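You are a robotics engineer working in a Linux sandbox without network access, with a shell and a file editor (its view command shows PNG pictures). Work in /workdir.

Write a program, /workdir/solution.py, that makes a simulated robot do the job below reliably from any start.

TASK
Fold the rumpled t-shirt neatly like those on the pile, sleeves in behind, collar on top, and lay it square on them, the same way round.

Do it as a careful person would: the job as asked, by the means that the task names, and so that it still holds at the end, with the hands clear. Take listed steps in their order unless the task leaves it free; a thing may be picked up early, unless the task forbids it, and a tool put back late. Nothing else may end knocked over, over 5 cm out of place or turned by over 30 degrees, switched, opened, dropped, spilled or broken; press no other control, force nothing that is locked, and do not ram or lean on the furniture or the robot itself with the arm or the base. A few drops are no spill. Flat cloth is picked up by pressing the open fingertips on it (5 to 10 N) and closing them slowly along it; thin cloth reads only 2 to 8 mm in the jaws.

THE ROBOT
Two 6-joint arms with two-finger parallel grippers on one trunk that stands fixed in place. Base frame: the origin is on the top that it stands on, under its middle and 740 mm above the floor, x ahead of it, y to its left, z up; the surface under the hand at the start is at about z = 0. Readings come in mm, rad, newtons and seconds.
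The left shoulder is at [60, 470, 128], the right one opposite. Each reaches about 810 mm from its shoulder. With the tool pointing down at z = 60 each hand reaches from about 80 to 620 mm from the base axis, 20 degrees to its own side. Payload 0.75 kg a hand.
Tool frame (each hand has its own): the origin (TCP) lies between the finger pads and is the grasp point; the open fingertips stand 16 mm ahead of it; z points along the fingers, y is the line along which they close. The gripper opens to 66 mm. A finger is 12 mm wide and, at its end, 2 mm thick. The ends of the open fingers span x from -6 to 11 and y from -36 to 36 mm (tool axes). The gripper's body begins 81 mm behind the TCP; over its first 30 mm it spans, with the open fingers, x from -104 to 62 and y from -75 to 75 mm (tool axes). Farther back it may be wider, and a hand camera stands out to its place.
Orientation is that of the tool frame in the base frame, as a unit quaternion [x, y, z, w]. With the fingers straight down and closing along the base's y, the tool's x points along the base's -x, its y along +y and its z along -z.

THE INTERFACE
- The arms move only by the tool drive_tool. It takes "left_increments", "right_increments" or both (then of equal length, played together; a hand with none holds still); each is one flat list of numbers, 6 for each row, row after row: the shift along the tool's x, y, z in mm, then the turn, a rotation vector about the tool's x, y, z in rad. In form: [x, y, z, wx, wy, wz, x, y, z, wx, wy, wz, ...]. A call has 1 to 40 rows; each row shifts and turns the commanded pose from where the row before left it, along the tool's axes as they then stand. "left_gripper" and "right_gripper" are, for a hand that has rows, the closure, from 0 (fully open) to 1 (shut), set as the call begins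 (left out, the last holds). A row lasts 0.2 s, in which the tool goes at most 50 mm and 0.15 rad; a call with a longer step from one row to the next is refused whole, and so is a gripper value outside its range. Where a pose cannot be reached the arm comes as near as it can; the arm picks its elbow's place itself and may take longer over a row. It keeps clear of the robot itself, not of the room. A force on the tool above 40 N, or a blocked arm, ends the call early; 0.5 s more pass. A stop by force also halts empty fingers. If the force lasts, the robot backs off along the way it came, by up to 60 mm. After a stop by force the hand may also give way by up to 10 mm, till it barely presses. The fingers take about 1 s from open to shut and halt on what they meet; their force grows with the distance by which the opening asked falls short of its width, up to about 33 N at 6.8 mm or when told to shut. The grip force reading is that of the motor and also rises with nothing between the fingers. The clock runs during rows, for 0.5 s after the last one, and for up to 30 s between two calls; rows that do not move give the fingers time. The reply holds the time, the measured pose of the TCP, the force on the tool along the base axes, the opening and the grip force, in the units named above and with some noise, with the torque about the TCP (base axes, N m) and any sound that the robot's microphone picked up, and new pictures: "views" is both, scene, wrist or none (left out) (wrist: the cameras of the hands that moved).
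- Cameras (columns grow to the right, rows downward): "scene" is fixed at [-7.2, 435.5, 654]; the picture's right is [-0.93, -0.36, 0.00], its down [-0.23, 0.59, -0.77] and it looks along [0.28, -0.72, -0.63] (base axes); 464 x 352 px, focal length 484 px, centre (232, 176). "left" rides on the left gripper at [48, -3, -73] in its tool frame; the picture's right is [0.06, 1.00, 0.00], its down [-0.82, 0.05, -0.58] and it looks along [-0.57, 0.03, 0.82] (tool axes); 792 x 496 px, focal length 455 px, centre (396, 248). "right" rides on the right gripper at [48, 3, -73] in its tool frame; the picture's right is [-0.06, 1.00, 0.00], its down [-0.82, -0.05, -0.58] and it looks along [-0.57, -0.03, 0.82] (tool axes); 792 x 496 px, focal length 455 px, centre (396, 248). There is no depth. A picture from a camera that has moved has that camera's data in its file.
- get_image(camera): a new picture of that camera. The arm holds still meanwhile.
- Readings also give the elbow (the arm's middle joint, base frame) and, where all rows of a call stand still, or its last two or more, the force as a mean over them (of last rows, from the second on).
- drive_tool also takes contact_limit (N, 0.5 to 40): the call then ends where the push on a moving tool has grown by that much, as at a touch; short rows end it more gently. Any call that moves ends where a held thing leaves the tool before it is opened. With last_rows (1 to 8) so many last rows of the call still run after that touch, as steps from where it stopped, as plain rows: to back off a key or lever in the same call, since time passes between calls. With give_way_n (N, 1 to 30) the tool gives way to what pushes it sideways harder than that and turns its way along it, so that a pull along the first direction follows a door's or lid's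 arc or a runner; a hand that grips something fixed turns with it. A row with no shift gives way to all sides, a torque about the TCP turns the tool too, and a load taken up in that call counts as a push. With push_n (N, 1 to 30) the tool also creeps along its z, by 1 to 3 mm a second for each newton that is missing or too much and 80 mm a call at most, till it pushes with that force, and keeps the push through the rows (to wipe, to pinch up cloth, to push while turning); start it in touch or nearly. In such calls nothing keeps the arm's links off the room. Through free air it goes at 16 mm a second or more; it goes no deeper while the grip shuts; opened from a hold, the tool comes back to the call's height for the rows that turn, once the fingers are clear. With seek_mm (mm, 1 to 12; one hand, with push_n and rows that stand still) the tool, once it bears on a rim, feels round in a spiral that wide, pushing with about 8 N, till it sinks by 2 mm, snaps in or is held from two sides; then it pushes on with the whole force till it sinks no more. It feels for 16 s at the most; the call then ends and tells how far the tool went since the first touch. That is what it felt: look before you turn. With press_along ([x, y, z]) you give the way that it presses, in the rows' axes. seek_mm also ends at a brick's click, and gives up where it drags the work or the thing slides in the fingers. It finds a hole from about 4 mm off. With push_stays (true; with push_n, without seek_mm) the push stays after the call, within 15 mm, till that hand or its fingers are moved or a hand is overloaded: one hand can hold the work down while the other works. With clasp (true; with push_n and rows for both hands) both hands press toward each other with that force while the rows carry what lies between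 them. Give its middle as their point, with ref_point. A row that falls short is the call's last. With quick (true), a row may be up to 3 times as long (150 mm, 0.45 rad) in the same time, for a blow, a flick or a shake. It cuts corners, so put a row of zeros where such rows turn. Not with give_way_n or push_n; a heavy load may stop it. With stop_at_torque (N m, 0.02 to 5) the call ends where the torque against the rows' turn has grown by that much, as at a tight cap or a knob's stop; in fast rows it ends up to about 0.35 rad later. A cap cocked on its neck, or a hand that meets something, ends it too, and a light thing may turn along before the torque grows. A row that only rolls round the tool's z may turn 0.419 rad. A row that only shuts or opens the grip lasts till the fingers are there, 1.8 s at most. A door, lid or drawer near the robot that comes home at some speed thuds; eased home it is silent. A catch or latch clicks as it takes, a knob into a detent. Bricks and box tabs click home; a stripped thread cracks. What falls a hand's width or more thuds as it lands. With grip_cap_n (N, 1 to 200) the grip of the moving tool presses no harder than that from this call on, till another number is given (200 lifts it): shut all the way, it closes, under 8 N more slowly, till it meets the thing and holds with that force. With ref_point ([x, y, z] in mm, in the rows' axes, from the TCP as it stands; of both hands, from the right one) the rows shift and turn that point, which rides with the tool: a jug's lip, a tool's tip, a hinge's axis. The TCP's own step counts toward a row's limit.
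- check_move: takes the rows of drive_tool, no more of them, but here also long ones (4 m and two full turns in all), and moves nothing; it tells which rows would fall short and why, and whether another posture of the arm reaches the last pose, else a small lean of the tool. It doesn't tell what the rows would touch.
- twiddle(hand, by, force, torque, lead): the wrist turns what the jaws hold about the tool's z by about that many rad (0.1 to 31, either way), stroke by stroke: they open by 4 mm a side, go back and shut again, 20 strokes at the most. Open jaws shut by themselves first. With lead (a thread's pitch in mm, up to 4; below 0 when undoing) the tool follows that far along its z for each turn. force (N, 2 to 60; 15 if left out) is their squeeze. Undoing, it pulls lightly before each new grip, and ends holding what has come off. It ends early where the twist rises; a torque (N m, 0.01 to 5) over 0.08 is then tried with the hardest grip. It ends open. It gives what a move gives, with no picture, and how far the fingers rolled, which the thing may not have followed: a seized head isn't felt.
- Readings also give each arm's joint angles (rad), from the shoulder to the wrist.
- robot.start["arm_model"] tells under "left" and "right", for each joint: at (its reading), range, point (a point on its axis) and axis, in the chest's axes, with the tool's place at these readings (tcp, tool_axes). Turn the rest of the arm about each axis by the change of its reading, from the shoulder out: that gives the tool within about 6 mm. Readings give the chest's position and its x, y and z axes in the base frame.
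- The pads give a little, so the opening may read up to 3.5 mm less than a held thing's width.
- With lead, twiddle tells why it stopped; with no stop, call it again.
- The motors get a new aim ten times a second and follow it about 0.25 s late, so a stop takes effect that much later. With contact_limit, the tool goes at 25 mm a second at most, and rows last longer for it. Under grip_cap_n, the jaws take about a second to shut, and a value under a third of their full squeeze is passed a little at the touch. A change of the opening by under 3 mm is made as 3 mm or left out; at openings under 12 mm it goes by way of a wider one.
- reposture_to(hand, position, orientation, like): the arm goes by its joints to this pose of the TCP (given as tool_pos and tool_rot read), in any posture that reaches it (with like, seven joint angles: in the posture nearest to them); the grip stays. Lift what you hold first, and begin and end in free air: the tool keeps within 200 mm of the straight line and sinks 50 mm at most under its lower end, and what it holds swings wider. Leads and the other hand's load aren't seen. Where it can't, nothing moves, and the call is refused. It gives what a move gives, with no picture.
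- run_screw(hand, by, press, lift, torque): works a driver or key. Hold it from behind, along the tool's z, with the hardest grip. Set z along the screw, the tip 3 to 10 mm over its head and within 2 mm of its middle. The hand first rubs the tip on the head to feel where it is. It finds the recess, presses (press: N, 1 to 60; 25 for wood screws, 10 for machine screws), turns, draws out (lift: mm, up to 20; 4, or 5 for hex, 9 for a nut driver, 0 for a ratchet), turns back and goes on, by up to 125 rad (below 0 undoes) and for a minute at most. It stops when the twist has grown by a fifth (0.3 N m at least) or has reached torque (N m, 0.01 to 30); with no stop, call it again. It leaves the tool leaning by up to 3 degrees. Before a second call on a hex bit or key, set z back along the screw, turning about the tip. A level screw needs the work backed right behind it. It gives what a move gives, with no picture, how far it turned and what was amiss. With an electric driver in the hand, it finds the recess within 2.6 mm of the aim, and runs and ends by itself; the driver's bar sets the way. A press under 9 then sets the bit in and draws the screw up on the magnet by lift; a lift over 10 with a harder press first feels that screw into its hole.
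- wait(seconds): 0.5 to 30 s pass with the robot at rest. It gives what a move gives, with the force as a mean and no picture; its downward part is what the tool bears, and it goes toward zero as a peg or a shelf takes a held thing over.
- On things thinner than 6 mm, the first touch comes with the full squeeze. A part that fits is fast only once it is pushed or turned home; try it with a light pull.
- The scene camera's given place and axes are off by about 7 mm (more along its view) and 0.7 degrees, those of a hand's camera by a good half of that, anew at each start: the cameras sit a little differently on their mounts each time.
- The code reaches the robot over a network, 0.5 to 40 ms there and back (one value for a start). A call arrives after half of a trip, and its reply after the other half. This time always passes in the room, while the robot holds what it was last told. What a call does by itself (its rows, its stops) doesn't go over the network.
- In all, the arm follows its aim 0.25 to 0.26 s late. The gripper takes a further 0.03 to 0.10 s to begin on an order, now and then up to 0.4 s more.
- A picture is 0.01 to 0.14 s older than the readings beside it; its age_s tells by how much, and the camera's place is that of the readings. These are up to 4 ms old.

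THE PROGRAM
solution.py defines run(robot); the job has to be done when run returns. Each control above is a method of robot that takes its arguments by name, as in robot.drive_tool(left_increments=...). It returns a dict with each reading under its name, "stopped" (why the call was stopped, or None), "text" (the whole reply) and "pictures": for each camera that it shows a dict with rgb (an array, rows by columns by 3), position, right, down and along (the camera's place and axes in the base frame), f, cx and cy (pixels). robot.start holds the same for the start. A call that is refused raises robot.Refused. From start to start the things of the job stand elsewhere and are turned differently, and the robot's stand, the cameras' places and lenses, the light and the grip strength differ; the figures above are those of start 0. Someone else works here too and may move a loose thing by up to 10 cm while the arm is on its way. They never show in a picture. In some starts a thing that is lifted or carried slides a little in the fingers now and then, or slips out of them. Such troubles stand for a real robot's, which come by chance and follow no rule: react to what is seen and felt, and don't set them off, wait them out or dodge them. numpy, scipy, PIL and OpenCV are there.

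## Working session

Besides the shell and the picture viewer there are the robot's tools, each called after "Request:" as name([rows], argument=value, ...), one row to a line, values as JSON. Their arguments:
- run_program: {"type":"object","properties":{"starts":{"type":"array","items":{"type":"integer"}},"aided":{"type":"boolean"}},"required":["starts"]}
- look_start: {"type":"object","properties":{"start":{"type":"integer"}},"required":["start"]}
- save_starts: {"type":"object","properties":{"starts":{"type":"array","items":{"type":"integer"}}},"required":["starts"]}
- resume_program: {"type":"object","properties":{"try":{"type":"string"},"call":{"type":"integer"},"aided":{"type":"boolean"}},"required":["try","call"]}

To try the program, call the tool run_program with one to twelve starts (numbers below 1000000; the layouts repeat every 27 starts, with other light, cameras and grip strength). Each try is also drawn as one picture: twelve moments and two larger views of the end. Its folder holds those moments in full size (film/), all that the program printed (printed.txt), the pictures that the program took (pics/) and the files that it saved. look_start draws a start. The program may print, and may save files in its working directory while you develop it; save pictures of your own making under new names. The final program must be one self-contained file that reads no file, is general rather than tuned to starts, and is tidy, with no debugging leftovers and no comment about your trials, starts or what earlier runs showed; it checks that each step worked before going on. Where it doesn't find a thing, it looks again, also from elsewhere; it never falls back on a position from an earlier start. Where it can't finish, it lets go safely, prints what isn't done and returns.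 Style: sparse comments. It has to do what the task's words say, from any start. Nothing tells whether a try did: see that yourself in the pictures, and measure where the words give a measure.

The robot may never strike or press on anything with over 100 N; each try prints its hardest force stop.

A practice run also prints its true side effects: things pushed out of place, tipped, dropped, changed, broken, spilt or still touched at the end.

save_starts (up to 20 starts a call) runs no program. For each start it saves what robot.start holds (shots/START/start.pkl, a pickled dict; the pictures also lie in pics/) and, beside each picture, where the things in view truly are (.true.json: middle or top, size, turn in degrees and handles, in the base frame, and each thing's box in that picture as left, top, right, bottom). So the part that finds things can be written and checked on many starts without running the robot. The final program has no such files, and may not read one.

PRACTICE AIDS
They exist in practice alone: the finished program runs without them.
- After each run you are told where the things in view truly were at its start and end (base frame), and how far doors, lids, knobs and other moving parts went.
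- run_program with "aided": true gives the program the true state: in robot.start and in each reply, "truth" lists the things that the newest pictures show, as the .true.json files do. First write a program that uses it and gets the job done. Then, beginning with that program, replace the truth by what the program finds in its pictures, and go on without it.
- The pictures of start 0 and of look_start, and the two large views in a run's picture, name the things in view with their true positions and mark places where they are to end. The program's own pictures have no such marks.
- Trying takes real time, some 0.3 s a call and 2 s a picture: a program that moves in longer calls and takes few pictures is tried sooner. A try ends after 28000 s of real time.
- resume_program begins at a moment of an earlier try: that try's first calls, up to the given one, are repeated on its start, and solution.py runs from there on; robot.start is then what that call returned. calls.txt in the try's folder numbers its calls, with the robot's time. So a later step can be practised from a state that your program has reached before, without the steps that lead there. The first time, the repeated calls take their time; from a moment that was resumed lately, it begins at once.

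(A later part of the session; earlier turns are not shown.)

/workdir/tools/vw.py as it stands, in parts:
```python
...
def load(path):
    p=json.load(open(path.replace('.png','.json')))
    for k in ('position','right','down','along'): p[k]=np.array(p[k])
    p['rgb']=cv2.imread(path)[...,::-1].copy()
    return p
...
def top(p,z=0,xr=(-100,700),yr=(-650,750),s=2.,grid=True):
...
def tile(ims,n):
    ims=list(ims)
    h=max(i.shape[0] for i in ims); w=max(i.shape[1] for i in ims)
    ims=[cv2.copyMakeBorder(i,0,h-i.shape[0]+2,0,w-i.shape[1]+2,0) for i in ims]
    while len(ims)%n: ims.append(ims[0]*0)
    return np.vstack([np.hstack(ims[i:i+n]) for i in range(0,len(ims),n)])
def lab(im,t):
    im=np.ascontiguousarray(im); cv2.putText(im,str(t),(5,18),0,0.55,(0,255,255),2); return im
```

Request:
run_program(starts=[0,1,3,4,5,7,8,9,10,11,12,14], aided=true)

```text
start 0: the program crashed; ended at 152 s after 63 calls; force stops 1, the hardest at 40 N; side effects: class tee is still touched; picture: runs/011_start0/film.png
truly, at the start (base frame, mm): orange t-shirt middle [238.0, -40.0, 26.0], its own corners (two of the hem, then the upper outer ends) [[253.0, -52.0, 1.0], [236.0, 13.0, 1.0], [225.0, 54.0, 5.0], [280.0, -130.0, 1.0]], the middle of its top edge [269.0, 70.0, 1.0], 24% lying open; folded orange t-shirt middle [175.0, -274.0, 31.0], turned -97.0 degrees; folded orange t-shirt middle [184.0, -289.0, 10.0], turned -100.0 degrees
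truly, at the end (base frame, mm): orange t-shirt middle [355.0, 263.0, 18.0], its own corners (two of the hem, then the upper outer ends) [[327.0, 194.0, 66.0], [314.0, 198.0, 57.0], [337.0, 277.0, 12.0], [559.0, 324.0, 3.0]], the middle of its top edge [340.0, 338.0, 7.0], 38% lying open
, [471, -18, 11], [215, 107, 1], [467, 434, 1]] neck [270.0, 312.0, 14.0] open 0.57 top 37.0 
side 288.0942169917969 2.4932052541453844
pinch True 6.4 4.2 66.7
   truth [[532, 37, 80], [503, 29, 348], [589, 307, 420], [643, 284, 1]] neck [571.0, 349.0, 207.0] open 0.16 top 435.0 
3.5 3.8
   truth [[447, 3, 3], [179, 13, 10], [129, 312, 1], [574, 327, 5]] neck [354.0, 334.0, 6.0] open 0.82 top 32.0 
flat 276.5863337187866 [(np.float64(-236.54111328340068), np.float64(299.20779021718084)), (np.float64(236.5411132834007), np.float64(331.8452978823843))] 375.73383994372995 80.2
pinch True 2.9 5.4 92.5
   truth [[448, 4, 3], [221, 10, 21], [343, 270, 25], [566, 332, 4]] neck [350.0, 337.0, 6.0] open 0.66 top 38.0 
pinch False 0.0 2.9 112.0
   truth [[406, 7, 3], [222, 9, 21], [334, 272, 24], [560, 333, 4]] neck [340.0, 338.0, 7.0] open 0.62 top 37.0 
strip 379.39977557359407 123.0
pinch True 7.0 135.2
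   truth [[324, 186, 35], [323, 187, 39], [334, 278, 12], [559, 324, 3]] neck [340.0, 338.0, 7.0] open 0.38 top 68.0 
packet 210.37266515848728 286.2884334249459 144.7
#63 t152.2 (18s) n2 R[378, 194, 69] w4.5 Fz-1.3 stopped in row 1 (right hand): the force on the tool passed its limit at 40 N (the readings are from after the stop); the commanded pose is now the measured one 
pinch True 4.5 [377.59513151 188.08771547  60.41423567] 152.2
Traceback (most recent call last):
  File "solution.py", line 663, in run
    try: main(robot)
         ~~~~^^^^^^^
  File "solution.py", line 744, in main
    g.carry({R: [W(*(xy + 30 * a), 100, 0, 0.4, heading(a)), W(*(xy + 60 * a), 270, 0, 0.2, heading(a)), W(350, 0, 330, t / 2), W(*P.place(130), 320, t)]}, views='scene'); robot.shirt()
    ~~~~~~~^^^^^^^^^^^^^^^^^^^^^^^^^^^^^^^^^^^^^^^^^^^^^^^^^^^^^^^^^^^^^^^^^^^^^^^^^^^^^^^^^^^^^^^^^^^^^^^^^^^^^^^^^^^^^^^^^^^^^^^^^^^^^^^^^^^^^^^^^^^^^^^^^^^^^^^^^^^^^^^
  File "solution.py", line 597, in carry
    paths[arm] = [arm.nearest(m[:3], tool_axes(m[3], np.linalg.norm(m[4:]), heading(m[4:]))) for m in fine]
                  ~~~~~~~~~~~^^^^^^^^^^^^^^^^^^^^^^^^^^^^^^^^^^^^^^^^^^^^^^^^^^^^^^^^^^^^^^^
  File "solution.py", line 136, in nearest
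    raise Trouble(f"the {self.name} hand cannot reach {np.round(p)}")
<run_path>.Trouble: the right hand cannot reach [377. 242. 270.]

start 1: the program ran to its end; ended at 153 s after 65 calls; force stops 3, the hardest at 40 N; side effects: none; picture: runs/011_start1/film.png
truly, at the start (base frame, mm): orange t-shirt middle [255.0, 135.0, 26.0], its own corners (two of the hem, then the upper outer ends) [[274.0, 131.0, 1.0], [232.0, 183.0, 1.0], [205.0, 216.0, 5.0], [331.0, 72.0, 1.0]], the middle of its top edge [239.0, 249.0, 1.0], 24% lying open; folded orange t-shirt middle [188.0, -196.0, 31.0], turned -75.0 degrees; folded orange t-shirt middle [202.0, -195.0, 10.0], turned -78.0 degrees
truly, at the end (base frame, mm): orange t-shirt middle [276.0, -101.0, 41.0], its own corners (two of the hem, then the upper outer ends) [[309.0, -199.0, 31.0], [107.0, -208.0, 67.0], [312.0, -25.0, 18.0], [401.0, 64.0, 15.0]], the middle of its top edge [250.0, -65.0, 1.0], 30% lying open
': 'row 3 (row 3: the arm would meet the other arm; short by 5.0 mm and 0.0 rad)'}
   truth [[373, 142, 5], [473, -26, 86], [421, 4, 68], [429, 410, 13]] neck [354.0, 201.0, 29.0] open 0.34 top 120.0 
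#28 t73.6 (10s) n10 L[372, 104, 142] w4.1 Fz1.1 R[468, -7, 107] w1.5 Fz-1.5  {'right hand out of reach, approached as far as the arm can': 'row 1 (row 1: the arm would meet the other arm; short by 40.0 mm and 0.07 rad)'}
4.1 1.5
   truth [[372, 142, 5], [465, -43, 9], [397, -17, 12], [420, 401, 13]] neck [333.0, 203.0, 2.0] open 0.4 top 44.0 
flat 94.14881836751856 [(np.float64(-98.65143958555059), np.float64(199.36873743819046)), (np.float64(98.65143958555058), np.float64(396.99356854701983))] 439.73268828043894 79.8
#32 t83.3 (3s) n16 L[351, 156, 191] w35.9 Fz-5.1 R[380, 8, 186] w35.5 Fz5.7 stopped in row 15 (right hand): the force on the tool passed its limit at 40 N (the readings are from after the stop) (hand on the other arm); the commanded pose is now the measured one 
#33 t84.7 (1s) n6 L[362, 166, 134] w35.9 Fz-5.9 R[406, -11, 127] w35.5 Fz-3.3 stopped in row 5 (left hand): the arm was blocked (hand on the other arm); the commanded pose is now the measured one 
pinch False 0.0 0.0 87.5
#36 t89.0 (5s) n10 L[355, 167, 53] w0.0 Fz-4.3 R[409, -19, 36] w0.0 Fz-0.2 stopped in row 5 (right hand): the force on the tool passed its limit at 40 N (the readings are from after the stop) (hand on the other arm); the commanded pose is now the measured one 
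   truth [[372, 142, 5], [465, -43, 9], [397, -17, 12], [420, 401, 13]] neck [333.0, 203.0, 2.0] open 0.4 top 44.0 
pinch False 0.0 2.6 103.7
#44 t105.0 (13s) n7 L[483, 351, 20] w0.0 Fz0.9 R[499, -3, 19] w2.6 Fz5.1 stopped in row 5 (right hand): the force on the tool passed its limit at 40 N (the readings are from after the stop); the commanded pose is now the measured one 
   truth [[373, 141, 4], [508, -21, 10], [430, -21, 14], [418, 401, 13]] neck [332.0, 202.0, 2.0] open 0.4 top 43.0 
strip 426.1691214372312 112.3
pinch True 1.9 119.8
   truth [[370, 146, 5], [441, -17, 16], [398, 334, 23], [418, 401, 13]] neck [330.0, 207.0, 2.0] open 0.34 top 51.0 
packet 402.70928861482116 159.43864836144994 129.0
pinch True 4.4 [438.58300473  29.50381379  17.29569678] 138.5
   truth [[303, -203, 50], [314, -157, 286], [352, -19, 14], [393, 82, 15]] neck [253.0, -64.0, 3.0] open 0.22 top 306.0 
4.4
   truth [[309, -199, 31], [107, -208, 67], [312, -25, 18], [401, 64, 15]] neck [250.0, -65.0, 1.0] open 0.3 top 86.0 
t 152.6

start 3: the program ran to its end; ended at 152 s after 67 calls; force stops 0; side effects: none; picture: runs/011_start3/film.png
truly, at the start (base frame, mm): orange t-shirt middle [169.0, 112.0, 26.0], its own corners (two of the hem, then the upper outer ends) [[187.0, 109.0, 1.0], [141.0, 158.0, 1.0], [112.0, 188.0, 5.0], [250.0, 55.0, 1.0]], the middle of its top edge [143.0, 224.0, 1.0], 24% lying open; folded orange t-shirt middle [217.0, -230.0, 31.0], turned -111.0 degrees; folded orange t-shirt middle [223.0, -238.0, 10.0], turned -114.0 degrees
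truly, at the end (base frame, mm): orange t-shirt middle [306.0, -225.0, 47.0], its own corners (two of the hem, then the upper outer ends) [[230.0, -243.0, 50.0], [298.0, -262.0, 50.0], [329.0, -145.0, 1.0], [327.0, -338.0, 1.0]], the middle of its top edge [404.0, -196.0, 4.0], 29% lying open
he measured one {'left hand out of reach, approached as far as the arm can': 'row 13 (row 13: the arm would meet the other arm; short by 18.0 mm and 0.122 rad)', 'right hand out of reach, approached as far as the arm can': 'row 13 (row 13: the arm would meet the other arm; short by 9.0 mm and 0.07 rad)'}
#35 t89.2 (1s) n10 L[290, 89, 220] w36.0 Fz2.9 R[230, 40, 218] w36.0 Fz6.3  {'left hand out of reach, approached as far as the arm can': 'row 3 (row 3: the arm would meet the other arm; short by 8.0 mm and 0.052 rad)'}
pinch False 0.0 0.0 92.1
#38 t92.8 (2s) n11 L[291, 88, 208] w0.0 Fz0.7 R[228, 40, 208] w0.0 Fz9.7  {'left hand out of reach, approached as far as the arm can': 'row 1 (row 1: the arm would meet the other arm; short by 27.0 mm and 0.052 rad)', 'right hand out of reach, approached as far as the arm can': 'row 1 (row 1: the arm would meet the other arm; short by 9.0 mm and 0.017 rad)'}
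   truth [[403, 0, 7], [199, 28, 6], [395, 2, 1], [553, 89, 1]] neck [401.0, 69.0, 1.0] open 0.33 top 66.0 
#42 t102.0 (3s) n16 L[533, 114, 155] w36.0 Fz3.1 R[508, 6, 118] w36.0 Fz0.1  {'left hand out of reach, approached as far as the arm can': 'row 15 (row 15: the arm would meet the other arm; short by 26.0 mm and 0.192 rad)'}
#43 t102.7 (1s) n5 L[534, 114, 151] w36.0 Fz1.6 R[510, 7, 111] w36.0 Fz2.9  {'left hand out of reach, approached as far as the arm can': 'row 1 (row 1: the arm would meet the other arm; short by 27.0 mm and 0.122 rad)', 'right hand out of reach, approached as far as the arm can': 'row 1 (row 1: the arm would meet the other arm; short by 11.0 mm and 0.035 rad)'}
pinch False 0.0 0.0 105.5
#46 t106.5 (2s) n12 L[552, 114, 131] w0.0 Fz16.0 R[508, 6, 89] w0.0 Fz-8.5  {'right hand out of reach, approached as far as the arm can': 'row 1 (row 1: the arm would meet the other arm; short by 15.0 mm and 0.122 rad)'}
   truth [[403, 0, 7], [199, 28, 6], [395, 2, 1], [553, 89, 1]] neck [401.0, 69.0, 1.0] open 0.33 top 66.0 
strip 200.13397242104588 113.1
pinch True 5.8 121.6
   truth [[372, -96, 8], [188, -66, 10], [367, -95, 1], [555, 28, 1]] neck [392.0, -18.0, 1.0] open 0.37 top 58.0 
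packet 217.1607820030419 322.18033801097954 129.5
pinch True 1.8 [ 357.59286465 -123.35185009   20.17345244] 138.8
   truth [[302, -229, 172], [331, -260, 85], [327, -153, 1], [383, -323, 1]] neck [416.0, -161.0, 4.0] open 0.2 top 302.0 
1.5
   truth [[230, -243, 50], [298, -262, 50], [329, -145, 1], [327, -338, 1]] neck [404.0, -196.0, 4.0] open 0.29 top 97.0 
t 151.8

start 4: the program crashed; ended at 84 s after 32 calls; force stops 0; side effects: none; picture: runs/011_start4/film.png
truly, at the start (base frame, mm): orange t-shirt middle [295.0, 59.0, 26.0], its own corners (two of the hem, then the upper outer ends) [[313.0, 56.0, 1.0], [270.0, 107.0, 1.0], [243.0, 139.0, 5.0], [372.0, -2.0, 1.0]], the middle of its top edge [275.0, 173.0, 1.0], 24% lying open; folded orange t-shirt middle [215.0, -231.0, 31.0], turned -69.0 degrees; folded orange t-shirt middle [228.0, -233.0, 10.0], turned -72.0 degrees
truly, at the end (base frame, mm): orange t-shirt middle [353.0, 167.0, 9.0], its own corners (two of the hem, then the upper outer ends) [[383.0, -22.0, 2.0], [173.0, 15.0, 16.0], [136.0, 275.0, 4.0], [544.0, 220.0, 1.0]], the middle of its top edge [382.0, 345.0, 2.0], 80% lying open
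layout 4
t 14.4 wall 638.0
pinch True 4.7 25.3
   truth [[405, 212, 10], [276, 82, 2], [282, 103, 1], [386, 453, 21]] neck [313.0, 286.0, 10.0] open 0.36 top 53.0 
length 389.03316155635054
pinch True 5.5 46.3
   truth [[353, 156, 2], [459, -20, 2], [211, 81, 1], [472, 386, 1]] neck [310.0, 283.0, 2.0] open 0.56 top 44.0 
side 256.05765374682625 2.5721689472261766
pinch True 3.8 2.2 70.2
   truth [[479, 59, 116], [498, 26, 343], [585, 264, 418], [617, 226, 2]] neck [579.0, 311.0, 200.0] open 0.19 top 437.0 
3.5 2.0
   truth [[383, -22, 2], [173, 15, 16], [136, 275, 4], [544, 220, 1]] neck [382.0, 345.0, 2.0] open 0.8 top 36.0 
flat 267.46962444359923 [(np.float64(-232.78731707855945), np.float64(243.36611310403367)), (np.float64(232.78731707855943), np.float64(239.8646806167288))] 373.9041516969355 83.8
Traceback (most recent call last):
  File "solution.py", line 663, in run
    try: main(robot)
         ~~~~^^^^^^^
  File "solution.py", line 717, in main
    print('pinch', g.pinch({arm: g.pinch_pose(arm, xy, heading(a)) for arm, xy in spots.items()}), L.width, R.width, g.last['t'])
                                 ~~~~~~~~~~~~^^^^^^^^^^^^^^^^^^^^^
  File "solution.py", line 575, in pinch_pose
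    raise Trouble(f"the {arm.name} hand cannot reach {np.round(xy)}")
<run_path>.Trouble: the right hand cannot reach [189.  31.]

start 5: the program ran to its end; ended at 166 s after 67 calls; force stops 0; side effects: none; picture: runs/011_start5/film.png
truly, at the start (base frame, mm): orange t-shirt middle [170.0, -52.0, 26.0], its own corners (two of the hem, then the upper outer ends) [[186.0, -62.0, 1.0], [164.0, 1.0, 1.0], [149.0, 41.0, 5.0], [221.0, -137.0, 1.0]], the middle of its top edge [192.0, 61.0, 1.0], 24% lying open; folded orange t-shirt middle [281.0, -337.0, 31.0], turned -88.0 degrees; folded orange t-shirt middle [292.0, -344.0, 10.0], turned -91.0 degrees
truly, at the end (base frame, mm): orange t-shirt middle [370.0, -255.0, 40.0], its own corners (two of the hem, then the upper outer ends) [[181.0, -382.0, 53.0], [330.0, -241.0, 25.0], [410.0, -217.0, 42.0], [415.0, -333.0, 2.0]], the middle of its top edge [441.0, -118.0, 2.0], 28% lying open; folded orange t-shirt middle [281.0, -337.0, 31.0], turned -88.0 degrees
layout 5
t 14.4 wall 640.0
pinch True 4.9 30.6
   truth [[396, 263, 2], [320, 49, 10], [315, 128, 8], [370, 466, 27]] neck [293.0, 301.0, 18.0] open 0.39 top 58.0 
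length 412.13126631859075
pinch True 2.3 47.8
   truth [[345, 174, 2], [472, -33, 2], [236, 99, 1], [445, 421, 11]] neck [286.0, 312.0, 3.0] open 0.57 top 38.0 
side 277.671474903241 2.4659360173869844
pinch True 4.2 2.3 70.4
   truth [[508, 45, 62], [516, 26, 348], [587, 279, 405], [605, 279, 1]] neck [596.0, 363.0, 185.0] open 0.16 top 427.0 
3.8 2.3
   truth [[438, 29, 3], [206, 16, 3], [138, 282, 1], [522, 307, 1]] neck [334.0, 368.0, 2.0] open 0.79 top 38.0 
flat 262.03053257206494 [(np.float64(-220.144923395698), np.float64(285.75026282245364)), (np.float64(220.144923395698), np.float64(286.67265775288257))] 373.8389786784138 85.2
pinch True 4.6 3.0 94.0
   truth [[434, 31, 2], [236, 16, 16], [336, 268, 12], [516, 311, 1]] neck [326.0, 370.0, 2.0] open 0.64 top 40.0 
pinch False 0.0 1.9 113.4
   truth [[404, 24, 2], [221, 20, 17], [330, 267, 12], [512, 303, 1]] neck [332.0, 372.0, 2.0] open 0.64 top 41.0 
strip 380.4802221775019 125.0
pinch True 3.4 131.4
   truth [[336, 158, 22], [324, 190, 29], [329, 266, 12], [512, 301, 1]] neck [331.0, 372.0, 2.0] open 0.43 top 50.0 
packet 245.19716970614692 281.3150805319747 139.3
#62 t150.7 (48s) n2 R[380, 169, 23] w3.4 Fz6.2  {'right hand out of reach, approached as far as the arm can': 'row 2 (row 2: joint 2 at its end (1 is at the shoulder); short by 0.0 mm and 0.0 rad)'}
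pinch True 3.4 [375.46333482 172.34795676  19.2632597 ] 150.7
   truth [[417, -368, 304], [329, -241, 34], [407, -204, 59], [426, -327, 10]] neck [438.0, -104.0, 2.0] open 0.2 top 309.0 
3.4
   truth [[181, -382, 53], [330, -241, 25], [410, -217, 42], [415, -333, 2]] neck [441.0, -118.0, 2.0] open 0.28 top 80.0 
t 165.9

start 7: the program ran to its end; ended at 167 s after 66 calls; force stops 0; side effects: none; picture: runs/011_start7/film.png
truly, at the start (base frame, mm): orange t-shirt middle [254.0, 144.0, 26.0], its own corners (two of the hem, then the upper outer ends) [[272.0, 139.0, 1.0], [235.0, 194.0, 1.0], [212.0, 229.0, 5.0], [324.0, 74.0, 1.0]], the middle of its top edge [248.0, 259.0, 1.0], 24% lying open; folded orange t-shirt middle [122.0, -178.0, 31.0], turned -83.0 degrees; folded orange t-shirt middle [135.0, -180.0, 10.0], turned -85.0 degrees
truly, at the end (base frame, mm): orange t-shirt middle [332.0, 211.0, 8.0], its own corners (two of the hem, then the upper outer ends) [[399.0, -9.0, 2.0], [193.0, 23.0, 10.0], [317.0, 249.0, 22.0], [355.0, 276.0, 38.0]], the middle of its top edge [348.0, 406.0, 2.0], 56% lying open; folded orange t-shirt middle [122.0, -178.0, 31.0], turned -83.0 degrees
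layout 7
t 14.4 wall 644.0
pinch True 3.4 25.2
   truth [[366, 233, 2], [334, 65, 2], [309, 97, 1], [360, 483, 16]] neck [292.0, 274.0, 2.0] open 0.38 top 55.0 
length 402.0962107924856
pinch True 3.6 42.4
   truth [[346, 167, 2], [478, -3, 9], [215, 92, 1], [439, 426, 14]] neck [273.0, 311.0, 3.0] open 0.6 top 41.0 
side 285.8300066303749 2.5811103510229394
pinch True 7.8 4.6 67.8
   truth [[490, -15, 141], [514, 30, 390], [565, 301, 406], [596, 204, 1]] neck [638.0, 356.0, 189.0] open 0.18 top 432.0 
3.2 4.3
   truth [[416, -10, 2], [192, 17, 10], [133, 298, 1], [547, 256, 1]] neck [354.0, 404.0, 2.0] open 0.87 top 27.0 
flat 249.57563983690395 [(np.float64(-227.59545894208858), np.float64(297.04596793920484)), (np.float64(227.59545894208858), np.float64(292.43855263788174))] 422.40973479037467 87.5
pinch True 3.8 6.9 99.7
   truth [[412, -7, 2], [188, 27, 7], [334, 251, 25], [540, 265, 1]] neck [344.0, 408.0, 2.0] open 0.71 top 29.0 
pinch True 1.7 2.2 118.2
   truth [[399, -9, 2], [192, 23, 13], [317, 249, 22], [355, 276, 38]] neck [348.0, 406.0, 2.0] open 0.57 top 38.0 
strip 426.96965096488 127.3
pinch False 0.0 133.7
   truth [[399, -9, 2], [189, 25, 11], [317, 249, 22], [355, 276, 38]] neck [348.0, 406.0, 2.0] open 0.56 top 38.0 
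packet 414.9192582030042 206.30906453818494 142.6
pinch False 0.0 [313.01135972  32.04937475  15.61305605] 153.9
#62 t155.5 (9s) n21 R[313, 58, 142] w0.0 Fz2.7 stopped in row 4 (right hand): the held thing left the tool; the commanded pose is now the measured one 
   truth [[399, -9, 2], [193, 23, 10], [317, 249, 22], [355, 276, 38]] neck [348.0, 406.0, 2.0] open 0.56 top 38.0 
0.0
   truth [[399, -9, 2], [193, 23, 10], [317, 249, 22], [355, 276, 38]] neck [348.0, 406.0, 2.0] open 0.56 top 38.0 
t 167.2

start 8: the program ran to its end; ended at 157 s after 67 calls; force stops 0; side effects: none; picture: runs/011_start8/film.png
truly, at the start (base frame, mm): orange t-shirt middle [265.0, 38.0, 26.0], its own corners (two of the hem, then the upper outer ends) [[284.0, 34.0, 1.0], [242.0, 86.0, 1.0], [216.0, 119.0, 5.0], [340.0, -26.0, 1.0]], the middle of its top edge [250.0, 152.0, 1.0], 24% lying open; folded orange t-shirt middle [308.0, -294.0, 31.0], turned -119.0 degrees; folded orange t-shirt middle [312.0, -301.0, 10.0], turned -121.0 degrees
truly, at the end (base frame, mm): orange t-shirt middle [380.0, -247.0, 43.0], its own corners (two of the hem, then the upper outer ends) [[274.0, -295.0, 43.0], [320.0, -345.0, 53.0], [324.0, -174.0, 25.0], [491.0, -237.0, 1.0]], the middle of its top edge [410.0, -103.0, 3.0], 35% lying open
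layout 8
t 14.6 wall 638.0
pinch True 2.9 24.9
   truth [[378, 221, 2], [327, 59, 7], [274, 60, 5], [365, 482, 17]] neck [266.0, 300.0, 2.0] open 0.4 top 53.0 
length 411.86784295895717
pinch True 2.9 42.2
   truth [[378, 152, 2], [454, -33, 12], [227, 90, 1], [449, 440, 13]] neck [268.0, 322.0, 4.0] open 0.64 top 43.0 
side 256.45971709776836 2.4605023550089067
pinch True 1.3 2.7 66.3
   truth [[529, 25, 76], [510, 26, 358], [592, 280, 338], [610, 290, 1]] neck [559.0, 242.0, 176.0] open 0.17 top 427.0 
1.3 2.5
   truth [[472, -8, 2], [194, 10, 4], [208, 295, 10], [559, 273, 1]] neck [392.0, 276.0, 2.0] open 0.74 top 27.0 
flat 288.5619517538652 [(np.float64(-218.34753824369642), np.float64(246.39267956438295)), (np.float64(218.34753824369642), np.float64(300.3686943456599))] 368.5958987167888 79.9
pinch True 1.7 3.4 88.3
   truth [[470, -13, 2], [266, 3, 20], [325, 269, 43], [558, 274, 1]] neck [394.0, 274.0, 2.0] open 0.61 top 54.0 
pinch False 0.0 2.3 108.5
   truth [[413, -9, 2], [275, -1, 20], [312, 269, 40], [548, 260, 1]] neck [383.0, 274.0, 2.0] open 0.56 top 54.0 
strip 358.22574407427584 119.2
pinch True 1.9 126.3
   truth [[393, 76, 23], [349, 96, 7], [311, 265, 40], [548, 260, 1]] neck [383.0, 272.0, 2.0] open 0.52 top 53.0 
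packet 335.57981370898085 277.1797848780245 133.9
pinch True 2.1 [376.13813424  38.64280337  16.20294625] 143.3
   truth [[397, -322, 240], [345, -315, 115], [325, -174, 27], [493, -224, 1]] neck [407.0, -100.0, 5.0] open 0.3 top 308.0 
2.1
   truth [[274, -295, 43], [320, -345, 53], [324, -174, 25], [491, -237, 1]] neck [410.0, -103.0, 3.0] open 0.35 top 93.0 
t 156.8

start 9: the program crashed; ended at 150 s after 63 calls; force stops 0; side effects: class tee is still touched; picture: runs/011_start9/film.png
truly, at the start (base frame, mm): orange t-shirt middle [248.0, -20.0, 26.0], its own corners (two of the hem, then the upper outer ends) [[265.0, -29.0, 1.0], [239.0, 33.0, 1.0], [222.0, 72.0, 5.0], [303.0, -102.0, 1.0]], the middle of its top edge [264.0, 94.0, 1.0], 24% lying open; folded orange t-shirt middle [144.0, -256.0, 31.0], turned -93.0 degrees
truly, at the end (base frame, mm): orange t-shirt middle [352.0, 274.0, 14.0], its own corners (two of the hem, then the upper outer ends) [[338.0, 212.0, 27.0], [342.0, 223.0, 41.0], [329.0, 290.0, 14.0], [531.0, 261.0, 1.0]], the middle of its top edge [345.0, 398.0, 2.0], 37% lying open
41, 191, 2], [468, -17, 2], [219, 109, 1], [466, 416, 2]] neck [285.0, 313.0, 4.0] open 0.54 top 37.0 
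side 284.8447335318521 2.484024163982898
pinch True 4.6 2.6 64.5
   truth [[511, 55, 64], [507, 28, 352], [580, 301, 424], [628, 230, 1]] neck [608.0, 352.0, 188.0] open 0.16 top 434.0 
4.0 2.3
   truth [[433, 41, 2], [188, 17, 2], [120, 299, 5], [532, 262, 1]] neck [342.0, 392.0, 2.0] open 0.78 top 41.0 
flat 270.36271932350434 [(np.float64(-229.0226736180266), np.float64(291.39426035673694)), (np.float64(229.02267361802663), np.float64(238.91131193154087))] 381.32731498071126 79.4
pinch True 2.3 2.6 88.2
   truth [[425, 35, 2], [250, 13, 19], [331, 280, 20], [529, 263, 1]] neck [342.0, 393.0, 2.0] open 0.63 top 40.0 
pinch False 0.0 2.3 107.8
   truth [[389, 28, 2], [262, 12, 19], [330, 280, 20], [531, 261, 1]] neck [344.0, 393.0, 2.0] open 0.6 top 37.0 
strip 393.3935657130748 119.6
pinch True 4.3 128.9
   truth [[345, 217, 33], [346, 230, 44], [328, 291, 14], [531, 261, 1]] neck [345.0, 398.0, 2.0] open 0.37 top 56.0 
packet 213.13749262011584 287.1551949622327 138.3
#63 t150.0 (55s) n2 R[384, 207, 29] w5.9 Fz1.5  {'right hand out of reach, approached as far as the arm can': 'row 2 (row 2: joint 2 at its end (1 is at the shoulder); short by 0.0 mm and 0.0 rad)'}
pinch True 5.9 [385.20763889 208.20624127  25.56460396] 150.0
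Traceback (most recent call last):
  File "solution.py", line 663, in run
    try: main(robot)
         ~~~~^^^^^^^
  File "solution.py", line 744, in main
    g.carry({R: [W(*(xy + 30 * a), 100, 0, 0.4, heading(a)), W(*(xy + 60 * a), 270, 0, 0.2, heading(a)), W(350, 0, 330, t / 2), W(*P.place(130), 320, t)]}, views='scene'); robot.shirt()
    ~~~~~~~^^^^^^^^^^^^^^^^^^^^^^^^^^^^^^^^^^^^^^^^^^^^^^^^^^^^^^^^^^^^^^^^^^^^^^^^^^^^^^^^^^^^^^^^^^^^^^^^^^^^^^^^^^^^^^^^^^^^^^^^^^^^^^^^^^^^^^^^^^^^^^^^^^^^^^^^^^^^^^^
  File "solution.py", line 597, in carry
    paths[arm] = [arm.nearest(m[:3], tool_axes(m[3], np.linalg.norm(m[4:]), heading(m[4:]))) for m in fine]
                  ~~~~~~~~~~~^^^^^^^^^^^^^^^^^^^^^^^^^^^^^^^^^^^^^^^^^^^^^^^^^^^^^^^^^^^^^^^
  File "solution.py", line 136, in nearest
    raise Trouble(f"the {self.name} hand cannot reach {np.round(p)}")
<run_path>.Trouble: the right hand cannot reach [384. 255. 213.]

start 10: the program ran to its end; ended at 161 s after 67 calls; force stops 0; side effects: none; picture: runs/011_start10/film.png
truly, at the start (base frame, mm): orange t-shirt middle [263.0, 116.0, 26.0], its own corners (two of the hem, then the upper outer ends) [[280.0, 109.0, 1.0], [248.0, 167.0, 1.0], [227.0, 204.0, 5.0], [327.0, 40.0, 1.0]], the middle of its top edge [266.0, 231.0, 1.0], 24% lying open; folded orange t-shirt middle [270.0, -272.0, 31.0], turned -71.0 degrees; folded orange t-shirt middle [283.0, -273.0, 10.0], turned -74.0 degrees
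truly, at the end (base frame, mm): orange t-shirt middle [343.0, -172.0, 32.0], its own corners (two of the hem, then the upper outer ends) [[276.0, -249.0, 49.0], [342.0, -206.0, 66.0], [174.0, -95.0, 5.0], [446.0, -218.0, 1.0]], the middle of its top edge [417.0, -21.0, 2.0], 48% lying open
layout 10
t 14.6 wall 636.0
pinch True 3.1 25.5
   truth [[379, 216, 2], [312, 43, 4], [265, 67, 4], [376, 454, 27]] neck [302.0, 273.0, 2.0] open 0.42 top 57.0 
length 418.45890098749186
pinch True 3.9 43.3
   truth [[336, 155, 2], [468, -30, 4], [203, 85, 1], [446, 409, 12]] neck [290.0, 304.0, 3.0] open 0.56 top 37.0 
side 285.591798154995 2.538616001523079
pinch True 1.6 3.1 63.9
   truth [[492, 12, 150], [513, 28, 391], [573, 309, 404], [547, 170, 1]] neck [625.0, 316.0, 174.0] open 0.16 top 424.0 
1.6 3.1
   truth [[384, 28, 2], [209, 19, 3], [131, 322, 2], [540, 209, 1]] neck [386.0, 375.0, 2.0] open 0.83 top 28.0 
flat 260.1230478062257 [(np.float64(-236.02670806017906), np.float64(290.22645138283633)), (np.float64(236.02670806017906), np.float64(204.6836414623167))] 377.54736203866537 77.3
pinch False 0.0 4.7 89.6
   truth [[384, 28, 2], [225, 4, 2], [131, 323, 3], [540, 209, 1]] neck [388.0, 375.0, 2.0] open 0.84 top 26.0 
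pinch False 0.0 3.9 108.4
   truth [[364, 31, 2], [222, 4, 2], [132, 323, 3], [536, 208, 1]] neck [388.0, 375.0, 2.0] open 0.82 top 29.0 
strip 420.4278777258643 120.3
pinch True 2.0 127.7
   truth [[336, 184, 10], [340, 154, 17], [131, 324, 4], [536, 208, 1]] neck [388.0, 375.0, 2.0] open 0.67 top 36.0 
packet 330.2851212030996 378.2198074076551 136.6
pinch False 1.2 [339.96602724  97.75778283  17.37864364] 146.4
   truth [[358, -190, 188], [384, -160, 112], [173, -100, 6], [498, -175, 1]] neck [408.0, 0.0, 2.0] open 0.45 top 294.0 
1.2
   truth [[276, -249, 49], [342, -206, 66], [174, -95, 5], [446, -218, 1]] neck [417.0, -21.0, 2.0] open 0.48 top 91.0 
t 161.4

start 11: the program ran to its end; ended at 175 s after 67 calls; force stops 0; side effects: none; picture: runs/011_start11/film.png
truly, at the start (base frame, mm): orange t-shirt middle [241.0, -20.0, 26.0], its own corners (two of the hem, then the upper outer ends) [[255.0, -32.0, 1.0], [244.0, 34.0, 1.0], [237.0, 75.0, 5.0], [276.0, -112.0, 1.0]], the middle of its top edge [283.0, 88.0, 1.0], 24% lying open; folded orange t-shirt middle [295.0, -307.0, 31.0], turned -81.0 degrees
truly, at the end (base frame, mm): orange t-shirt middle [361.0, -242.0, 47.0], its own corners (two of the hem, then the upper outer ends) [[299.0, -326.0, 54.0], [349.0, -322.0, 43.0], [396.0, -209.0, 46.0], [431.0, -178.0, 23.0]], the middle of its top edge [440.0, -147.0, 2.0], 29% lying open
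layout 11
t 14.7 wall 632.0
pinch True 5.0 25.8
   truth [[393, 234, 8], [322, 74, 2], [306, 153, 1], [391, 468, 25]] neck [386.0, 332.0, 10.0] open 0.34 top 56.0 
length 390.8783177336442
pinch True 5.0 46.8
   truth [[347, 177, 2], [483, -12, 2], [249, 97, 1], [484, 405, 1]] neck [288.0, 308.0, 13.0] open 0.52 top 39.0 
side 270.0619307663627 2.495580045130868
pinch True 3.0 3.0 68.5
   truth [[516, -28, 144], [523, 27, 397], [572, 296, 410], [610, 218, 3]] neck [633.0, 359.0, 200.0] open 0.17 top 430.0 
2.6 2.6
   truth [[432, -8, 2], [209, 17, 2], [141, 294, 1], [578, 301, 11]] neck [349.0, 410.0, 2.0] open 0.89 top 29.0 
flat 241.00622398602076 [(np.float64(-233.81333456870775), np.float64(287.8269003721865)), (np.float64(233.81333456870772), np.float64(312.4297114198016))] 422.189435354056 83.4
pinch True 2.6 4.6 92.2
   truth [[432, -8, 2], [197, 29, 13], [345, 257, 23], [572, 305, 10]] neck [345.0, 410.0, 2.0] open 0.73 top 36.0 
pinch True 1.3 5.6 119.1
   truth [[432, -9, 3], [197, 30, 13], [338, 252, 18], [347, 306, 30]] neck [349.0, 408.0, 2.0] open 0.6 top 36.0 
strip 422.709213052245 131.1
pinch True 2.0 140.6
   truth [[314, 212, 12], [318, 200, 21], [337, 249, 17], [347, 307, 20]] neck [349.0, 405.0, 2.0] open 0.41 top 48.0 
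packet 321.8636766419328 201.84700613008116 149.5
pinch True 2.6 [327.66891144 125.78669207  14.56460582] 160.2
   truth [[400, -279, 175], [379, -279, 146], [403, -191, 56], [428, -168, 17]] neck [428.0, -129.0, 1.0] open 0.14 top 306.0 
2.6
   truth [[299, -326, 54], [349, -322, 43], [396, -209, 46], [431, -178, 23]] neck [440.0, -147.0, 2.0] open 0.29 top 83.0 
t 175.2

start 12: the program crashed; ended at 60 s after 23 calls; force stops 0; side effects: none; picture: runs/011_start12/film.png
truly, at the start (base frame, mm): orange t-shirt middle [173.0, 64.0, 26.0], its own corners (two of the hem, then the upper outer ends) [[187.0, 51.0, 1.0], [178.0, 118.0, 1.0], [172.0, 159.0, 5.0], [205.0, -29.0, 1.0]], the middle of its top edge [218.0, 170.0, 1.0], 24% lying open; folded orange t-shirt middle [210.0, -279.0, 31.0], turned -101.0 degrees; folded orange t-shirt middle [219.0, -293.0, 10.0], turned -103.0 degrees
truly, at the end (base frame, mm): orange t-shirt middle [343.0, 352.0, 26.0], its own corners (two of the hem, then the upper outer ends) [[279.0, 389.0, 13.0], [417.0, 244.0, 2.0], [321.0, 292.0, 1.0], [444.0, 433.0, 15.0]], the middle of its top edge [305.0, 399.0, 20.0], 23% lying open
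layout 12
t 14.5 wall 640.0
pinch True 5.2 29.7
   truth [[373, 268, 1], [349, 46, 2], [316, 142, 3], [372, 475, 14]] neck [341.0, 305.0, 2.0] open 0.38 top 62.0 
length 412.74567157667656
pinch False 0.0 47.5
   truth [[279, 389, 13], [417, 244, 2], [321, 292, 1], [444, 433, 15]] neck [305.0, 399.0, 20.0] open 0.23 top 78.0 
side 170.9196126561516 2.504603735173211
Traceback (most recent call last):
  File "solution.py", line 663, in run
    try: main(robot)
         ~~~~^^^^^^^
  File "solution.py", line 700, in main
    print('pinch', g.pinch({L: g.pinch_pose(L, cuff, ridge(cway), t), R: g.pinch_pose(R, hem, ridge(hway), t)}), L.width, R.width, g.last['t'])
                                                                         ~~~~~~~~~~~~^^^^^^^^^^^^^^^^^^^^^^^^
  File "solution.py", line 575, in pinch_pose
    raise Trouble(f"the {arm.name} hand cannot reach {np.round(xy)}")
<run_path>.Trouble: the right hand cannot reach [396. 260.]

start 14: the program ran to its end; ended at 163 s after 67 calls; force stops 0; side effects: none; picture: runs/011_start14/film.png
truly, at the start (base frame, mm): orange t-shirt middle [265.0, 102.0, 26.0], its own corners (two of the hem, then the upper outer ends) [[284.0, 104.0, 1.0], [229.0, 142.0, 1.0], [195.0, 166.0, 5.0], [356.0, 62.0, 1.0]], the middle of its top edge [218.0, 207.0, 1.0], 24% lying open; folded orange t-shirt middle [186.0, -212.0, 31.0], turned -115.0 degrees; folded orange t-shirt middle [191.0, -218.0, 10.0], turned -118.0 degrees
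truly, at the end (base frame, mm): orange t-shirt middle [249.0, -214.0, 46.0], its own corners (two of the hem, then the upper outer ends) [[168.0, -214.0, 48.0], [191.0, -225.0, 56.0], [201.0, -114.0, 1.0], [276.0, -376.0, 4.0]], the middle of its top edge [414.0, -172.0, 11.0], 37% lying open; folded orange t-shirt middle [186.0, -212.0, 31.0], turned -115.0 degrees
layout 14
t 14.5 wall 642.0
pinch True 6.4 29.2
   truth [[375, 210, 8], [321, 55, 3], [256, 83, 2], [372, 467, 25]] neck [289.0, 312.0, 1.0] open 0.43 top 60.0 
length 413.01199249414856
pinch True 4.0 45.4
   truth [[337, 162, 2], [479, -12, 5], [225, 83, 1], [440, 423, 14]] neck [279.0, 315.0, 5.0] open 0.56 top 44.0 
side 260.049368700435 2.5342483319220013
pinch True 2.8 3.6 65.7
   truth [[491, 1, 168], [513, 39, 398], [582, 288, 414], [621, 187, 1]] neck [612.0, 335.0, 198.0] open 0.21 top 435.0 
2.8 3.2
   truth [[393, 8, 2], [202, 17, 2], [132, 284, 4], [602, 255, 8]] neck [372.0, 368.0, 2.0] open 0.83 top 37.0 
flat 274.02919552485645 [(np.float64(-245.23335962662404), np.float64(239.8449485109869)), (np.float64(245.233359626624), np.float64(271.2519111937054))] 376.57832629064666 80.0
pinch False 0.0 3.6 88.7
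   truth [[391, 6, 2], [214, 7, 10], [136, 289, 3], [603, 256, 7]] neck [378.0, 370.0, 2.0] open 0.84 top 36.0 
pinch False 0.0 5.6 111.7
   truth [[358, 14, 2], [210, 9, 11], [160, 309, 3], [620, 220, 7]] neck [410.0, 369.0, 2.0] open 0.82 top 39.0 
strip 404.4728432090978 122.8
pinch True 2.0 130.0
   truth [[338, 161, 14], [329, 142, 14], [160, 311, 3], [620, 220, 7]] neck [410.0, 370.0, 2.0] open 0.7 top 34.0 
packet 335.7563184777736 386.35338145902824 138.9
pinch True 4.0 [359.72678259  81.3877384   16.25845415] 150.2
   truth [[287, -242, 202], [287, -228, 173], [202, -113, 5], [352, -373, 2]] neck [421.0, -139.0, 14.0] open 0.24 top 303.0 
3.2
   truth [[168, -214, 48], [191, -225, 56], [201, -114, 1], [276, -376, 4]] neck [414.0, -172.0, 11.0] open 0.37 top 98.0 
t 162.8
```

```bash
cd /workdir && cat > tools/sheet2.py <<'E'
"""sheet2.py RUN pattern[,pattern] starts|all [x0 x1 y0 y1 scale ncols]: cropped plan dumps"""
import sys,re; sys.path.insert(0,'/workdir/tools')
from vw import *
runs=sorted(glob.glob(f'/workdir/runs/{sys.argv[1]}_*'),key=lambda r:int(r.split('start')[-1]))
if sys.argv[3]!='all': runs=[r for r in runs if r.split('start')[-1] in sys.argv[3].split(',')]
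x0,x1,y0,y1,sc,n=[float(v) for v in sys.argv[4:10]] if len(sys.argv)>4 else (70,640,-80,490,1.1,6)
ims=[]
for r in runs:
  for pat in sys.argv[2].split(','):
    sl=slice(None)
    if '@' in pat: pat,s=pat.split('@'); sl=slice(*[int(x) if x else None for x in s.split(':')])
    for f in sorted(glob.glob(f'{r}/d*{pat}*.png'))[sl]:
        im=cv2.imread(f); k=im.shape[0]/345
        im=im[int((648-x1)/2*k):int((648-x0)/2*k),int((658-y1)/2*k):int((658-y0)/2*k)]
        ims.append(lab(cv2.resize(im,None,fx=sc/k,fy=sc/k,interpolation=cv2.INTER_CUBIC if sc>k else cv2.INTER_AREA),r.split('start')[-1]+' '+os.path.basename(f)[1:-4]))
cv2.imwrite('/workdir/view/a.png',tile(ims,int(n))); print(len(ims))
E
python3 tools/sheet2.py 011 diag,flat,side0,side1,packet 0,5,7,9,11,14 70 640 -80 490 1.15 5
```

```text
30
```

View /workdir/view/a.png

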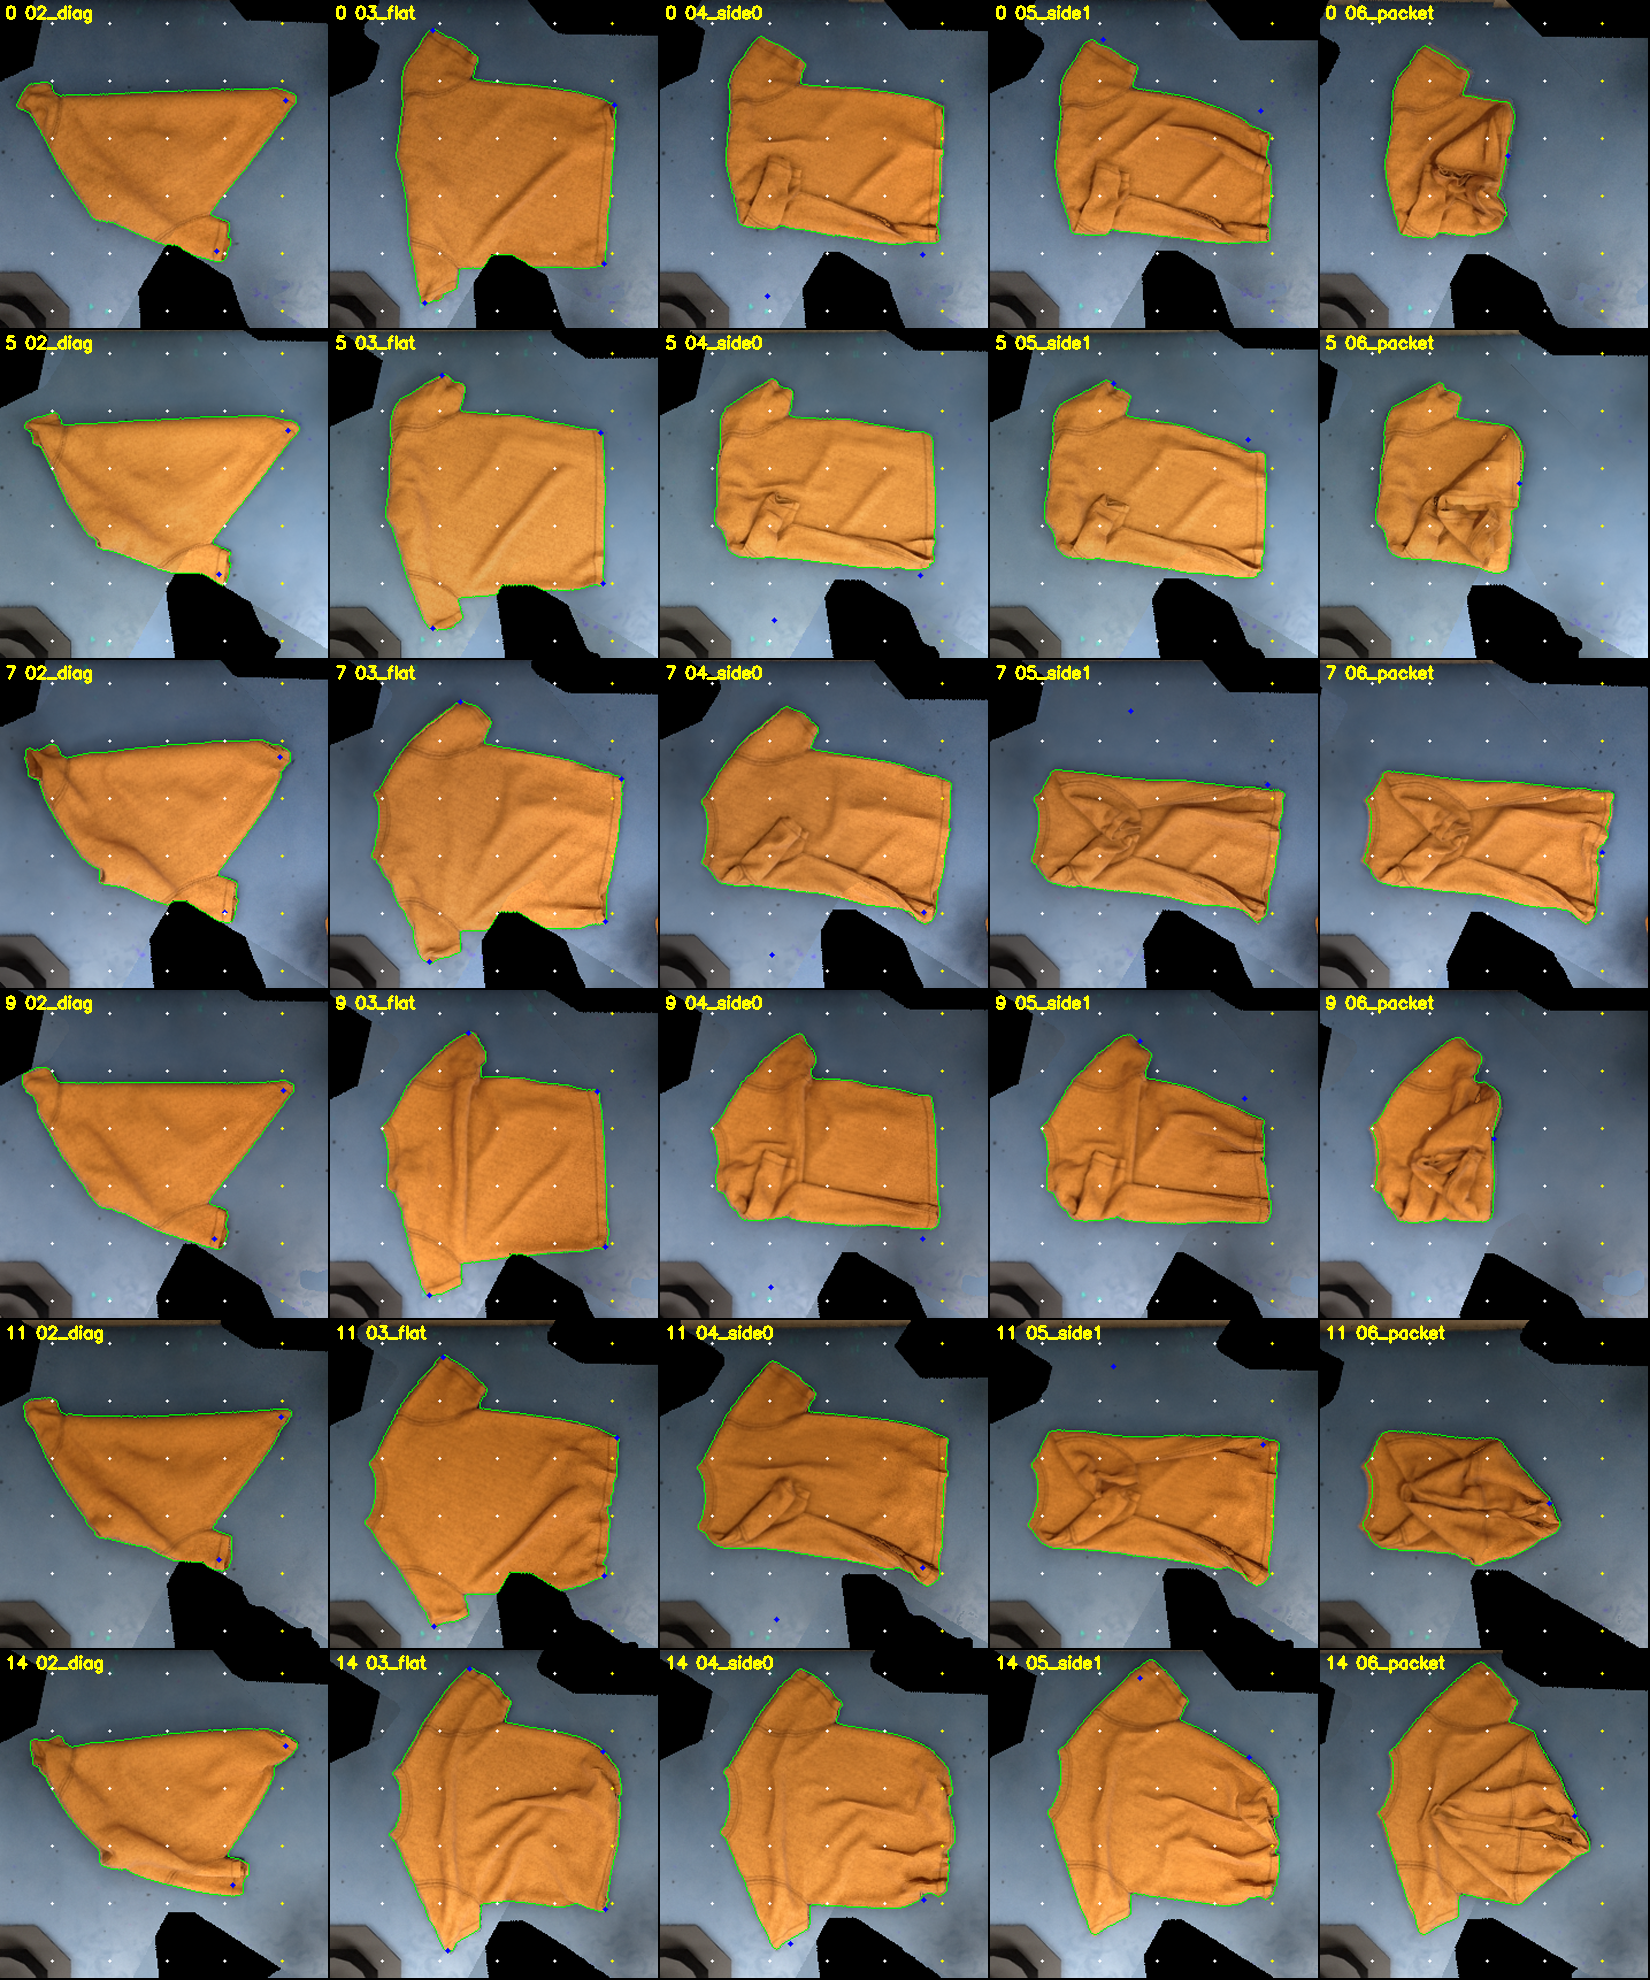

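```bash
cd /workdir && cat > tools/top.py <<'E'
"""top.py ncols scale x0 x1 y0 y1 z file...: wrist pictures laid on the table's level"""
import sys,re; sys.path.insert(0,'/workdir/tools')
from vw import *
n=int(sys.argv[1]); s,x0,x1,y0,y1,z=map(float,sys.argv[2:8]); ims=[]
for f in sys.argv[8:]:
    ims.append(lab(top(load(f),z,(x0,x1),(y0,y1),s),re.search(r'start(\d+)',f).group(1)+' '+os.path.basename(f)[:-4]))
cv2.imwrite('/workdir/view/a.png',tile(ims,n))
E
ls runs/011_start7/pics runs/011_start9/pics | grep png | tr '\n' ' '; python3 tools/top.py 3 0.85 100 620 -60 460 4 $(ls runs/011_start9/pics/*_right.png | tail -4 | head -2) $(ls runs/011_start8/pics/*_right.png | tail -3 | head -1) $(ls runs/011_start11/pics/*_right.png | tail -5 | head -3)
```

```text
000_left.png 000_right.png 000_scene.png 002_left.png 002_right.png 003_left.png 003_right.png 005_left.png 005_right.png 007_left.png 007_right.png 009_left.png 009_right.png 019_right.png 030_left.png 030_right.png 038_scene.png 039_scene.png 043_left.png 043_right.png 051_scene.png 054_left.png 054_right.png 061_scene.png 064_left.png 064_right.png 070_scene.png 073_left.png 073_right.png 081_scene.png 082_scene.png 085_left.png 085_right.png 000_left.png 000_right.png 000_scene.png 002_left.png 002_right.png 003_left.png 003_right.png 005_left.png 005_right.png 007_left.png 007_right.png 009_left.png 009_right.png 019_right.png 030_left.png 030_right.png 037_scene.png 038_scene.png 041_left.png 041_right.png 048_scene.png 052_left.png 052_right.png 059_scene.png 063_left.png 063_right.png 070_scene.png 073_left.png 073_right.png 
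```

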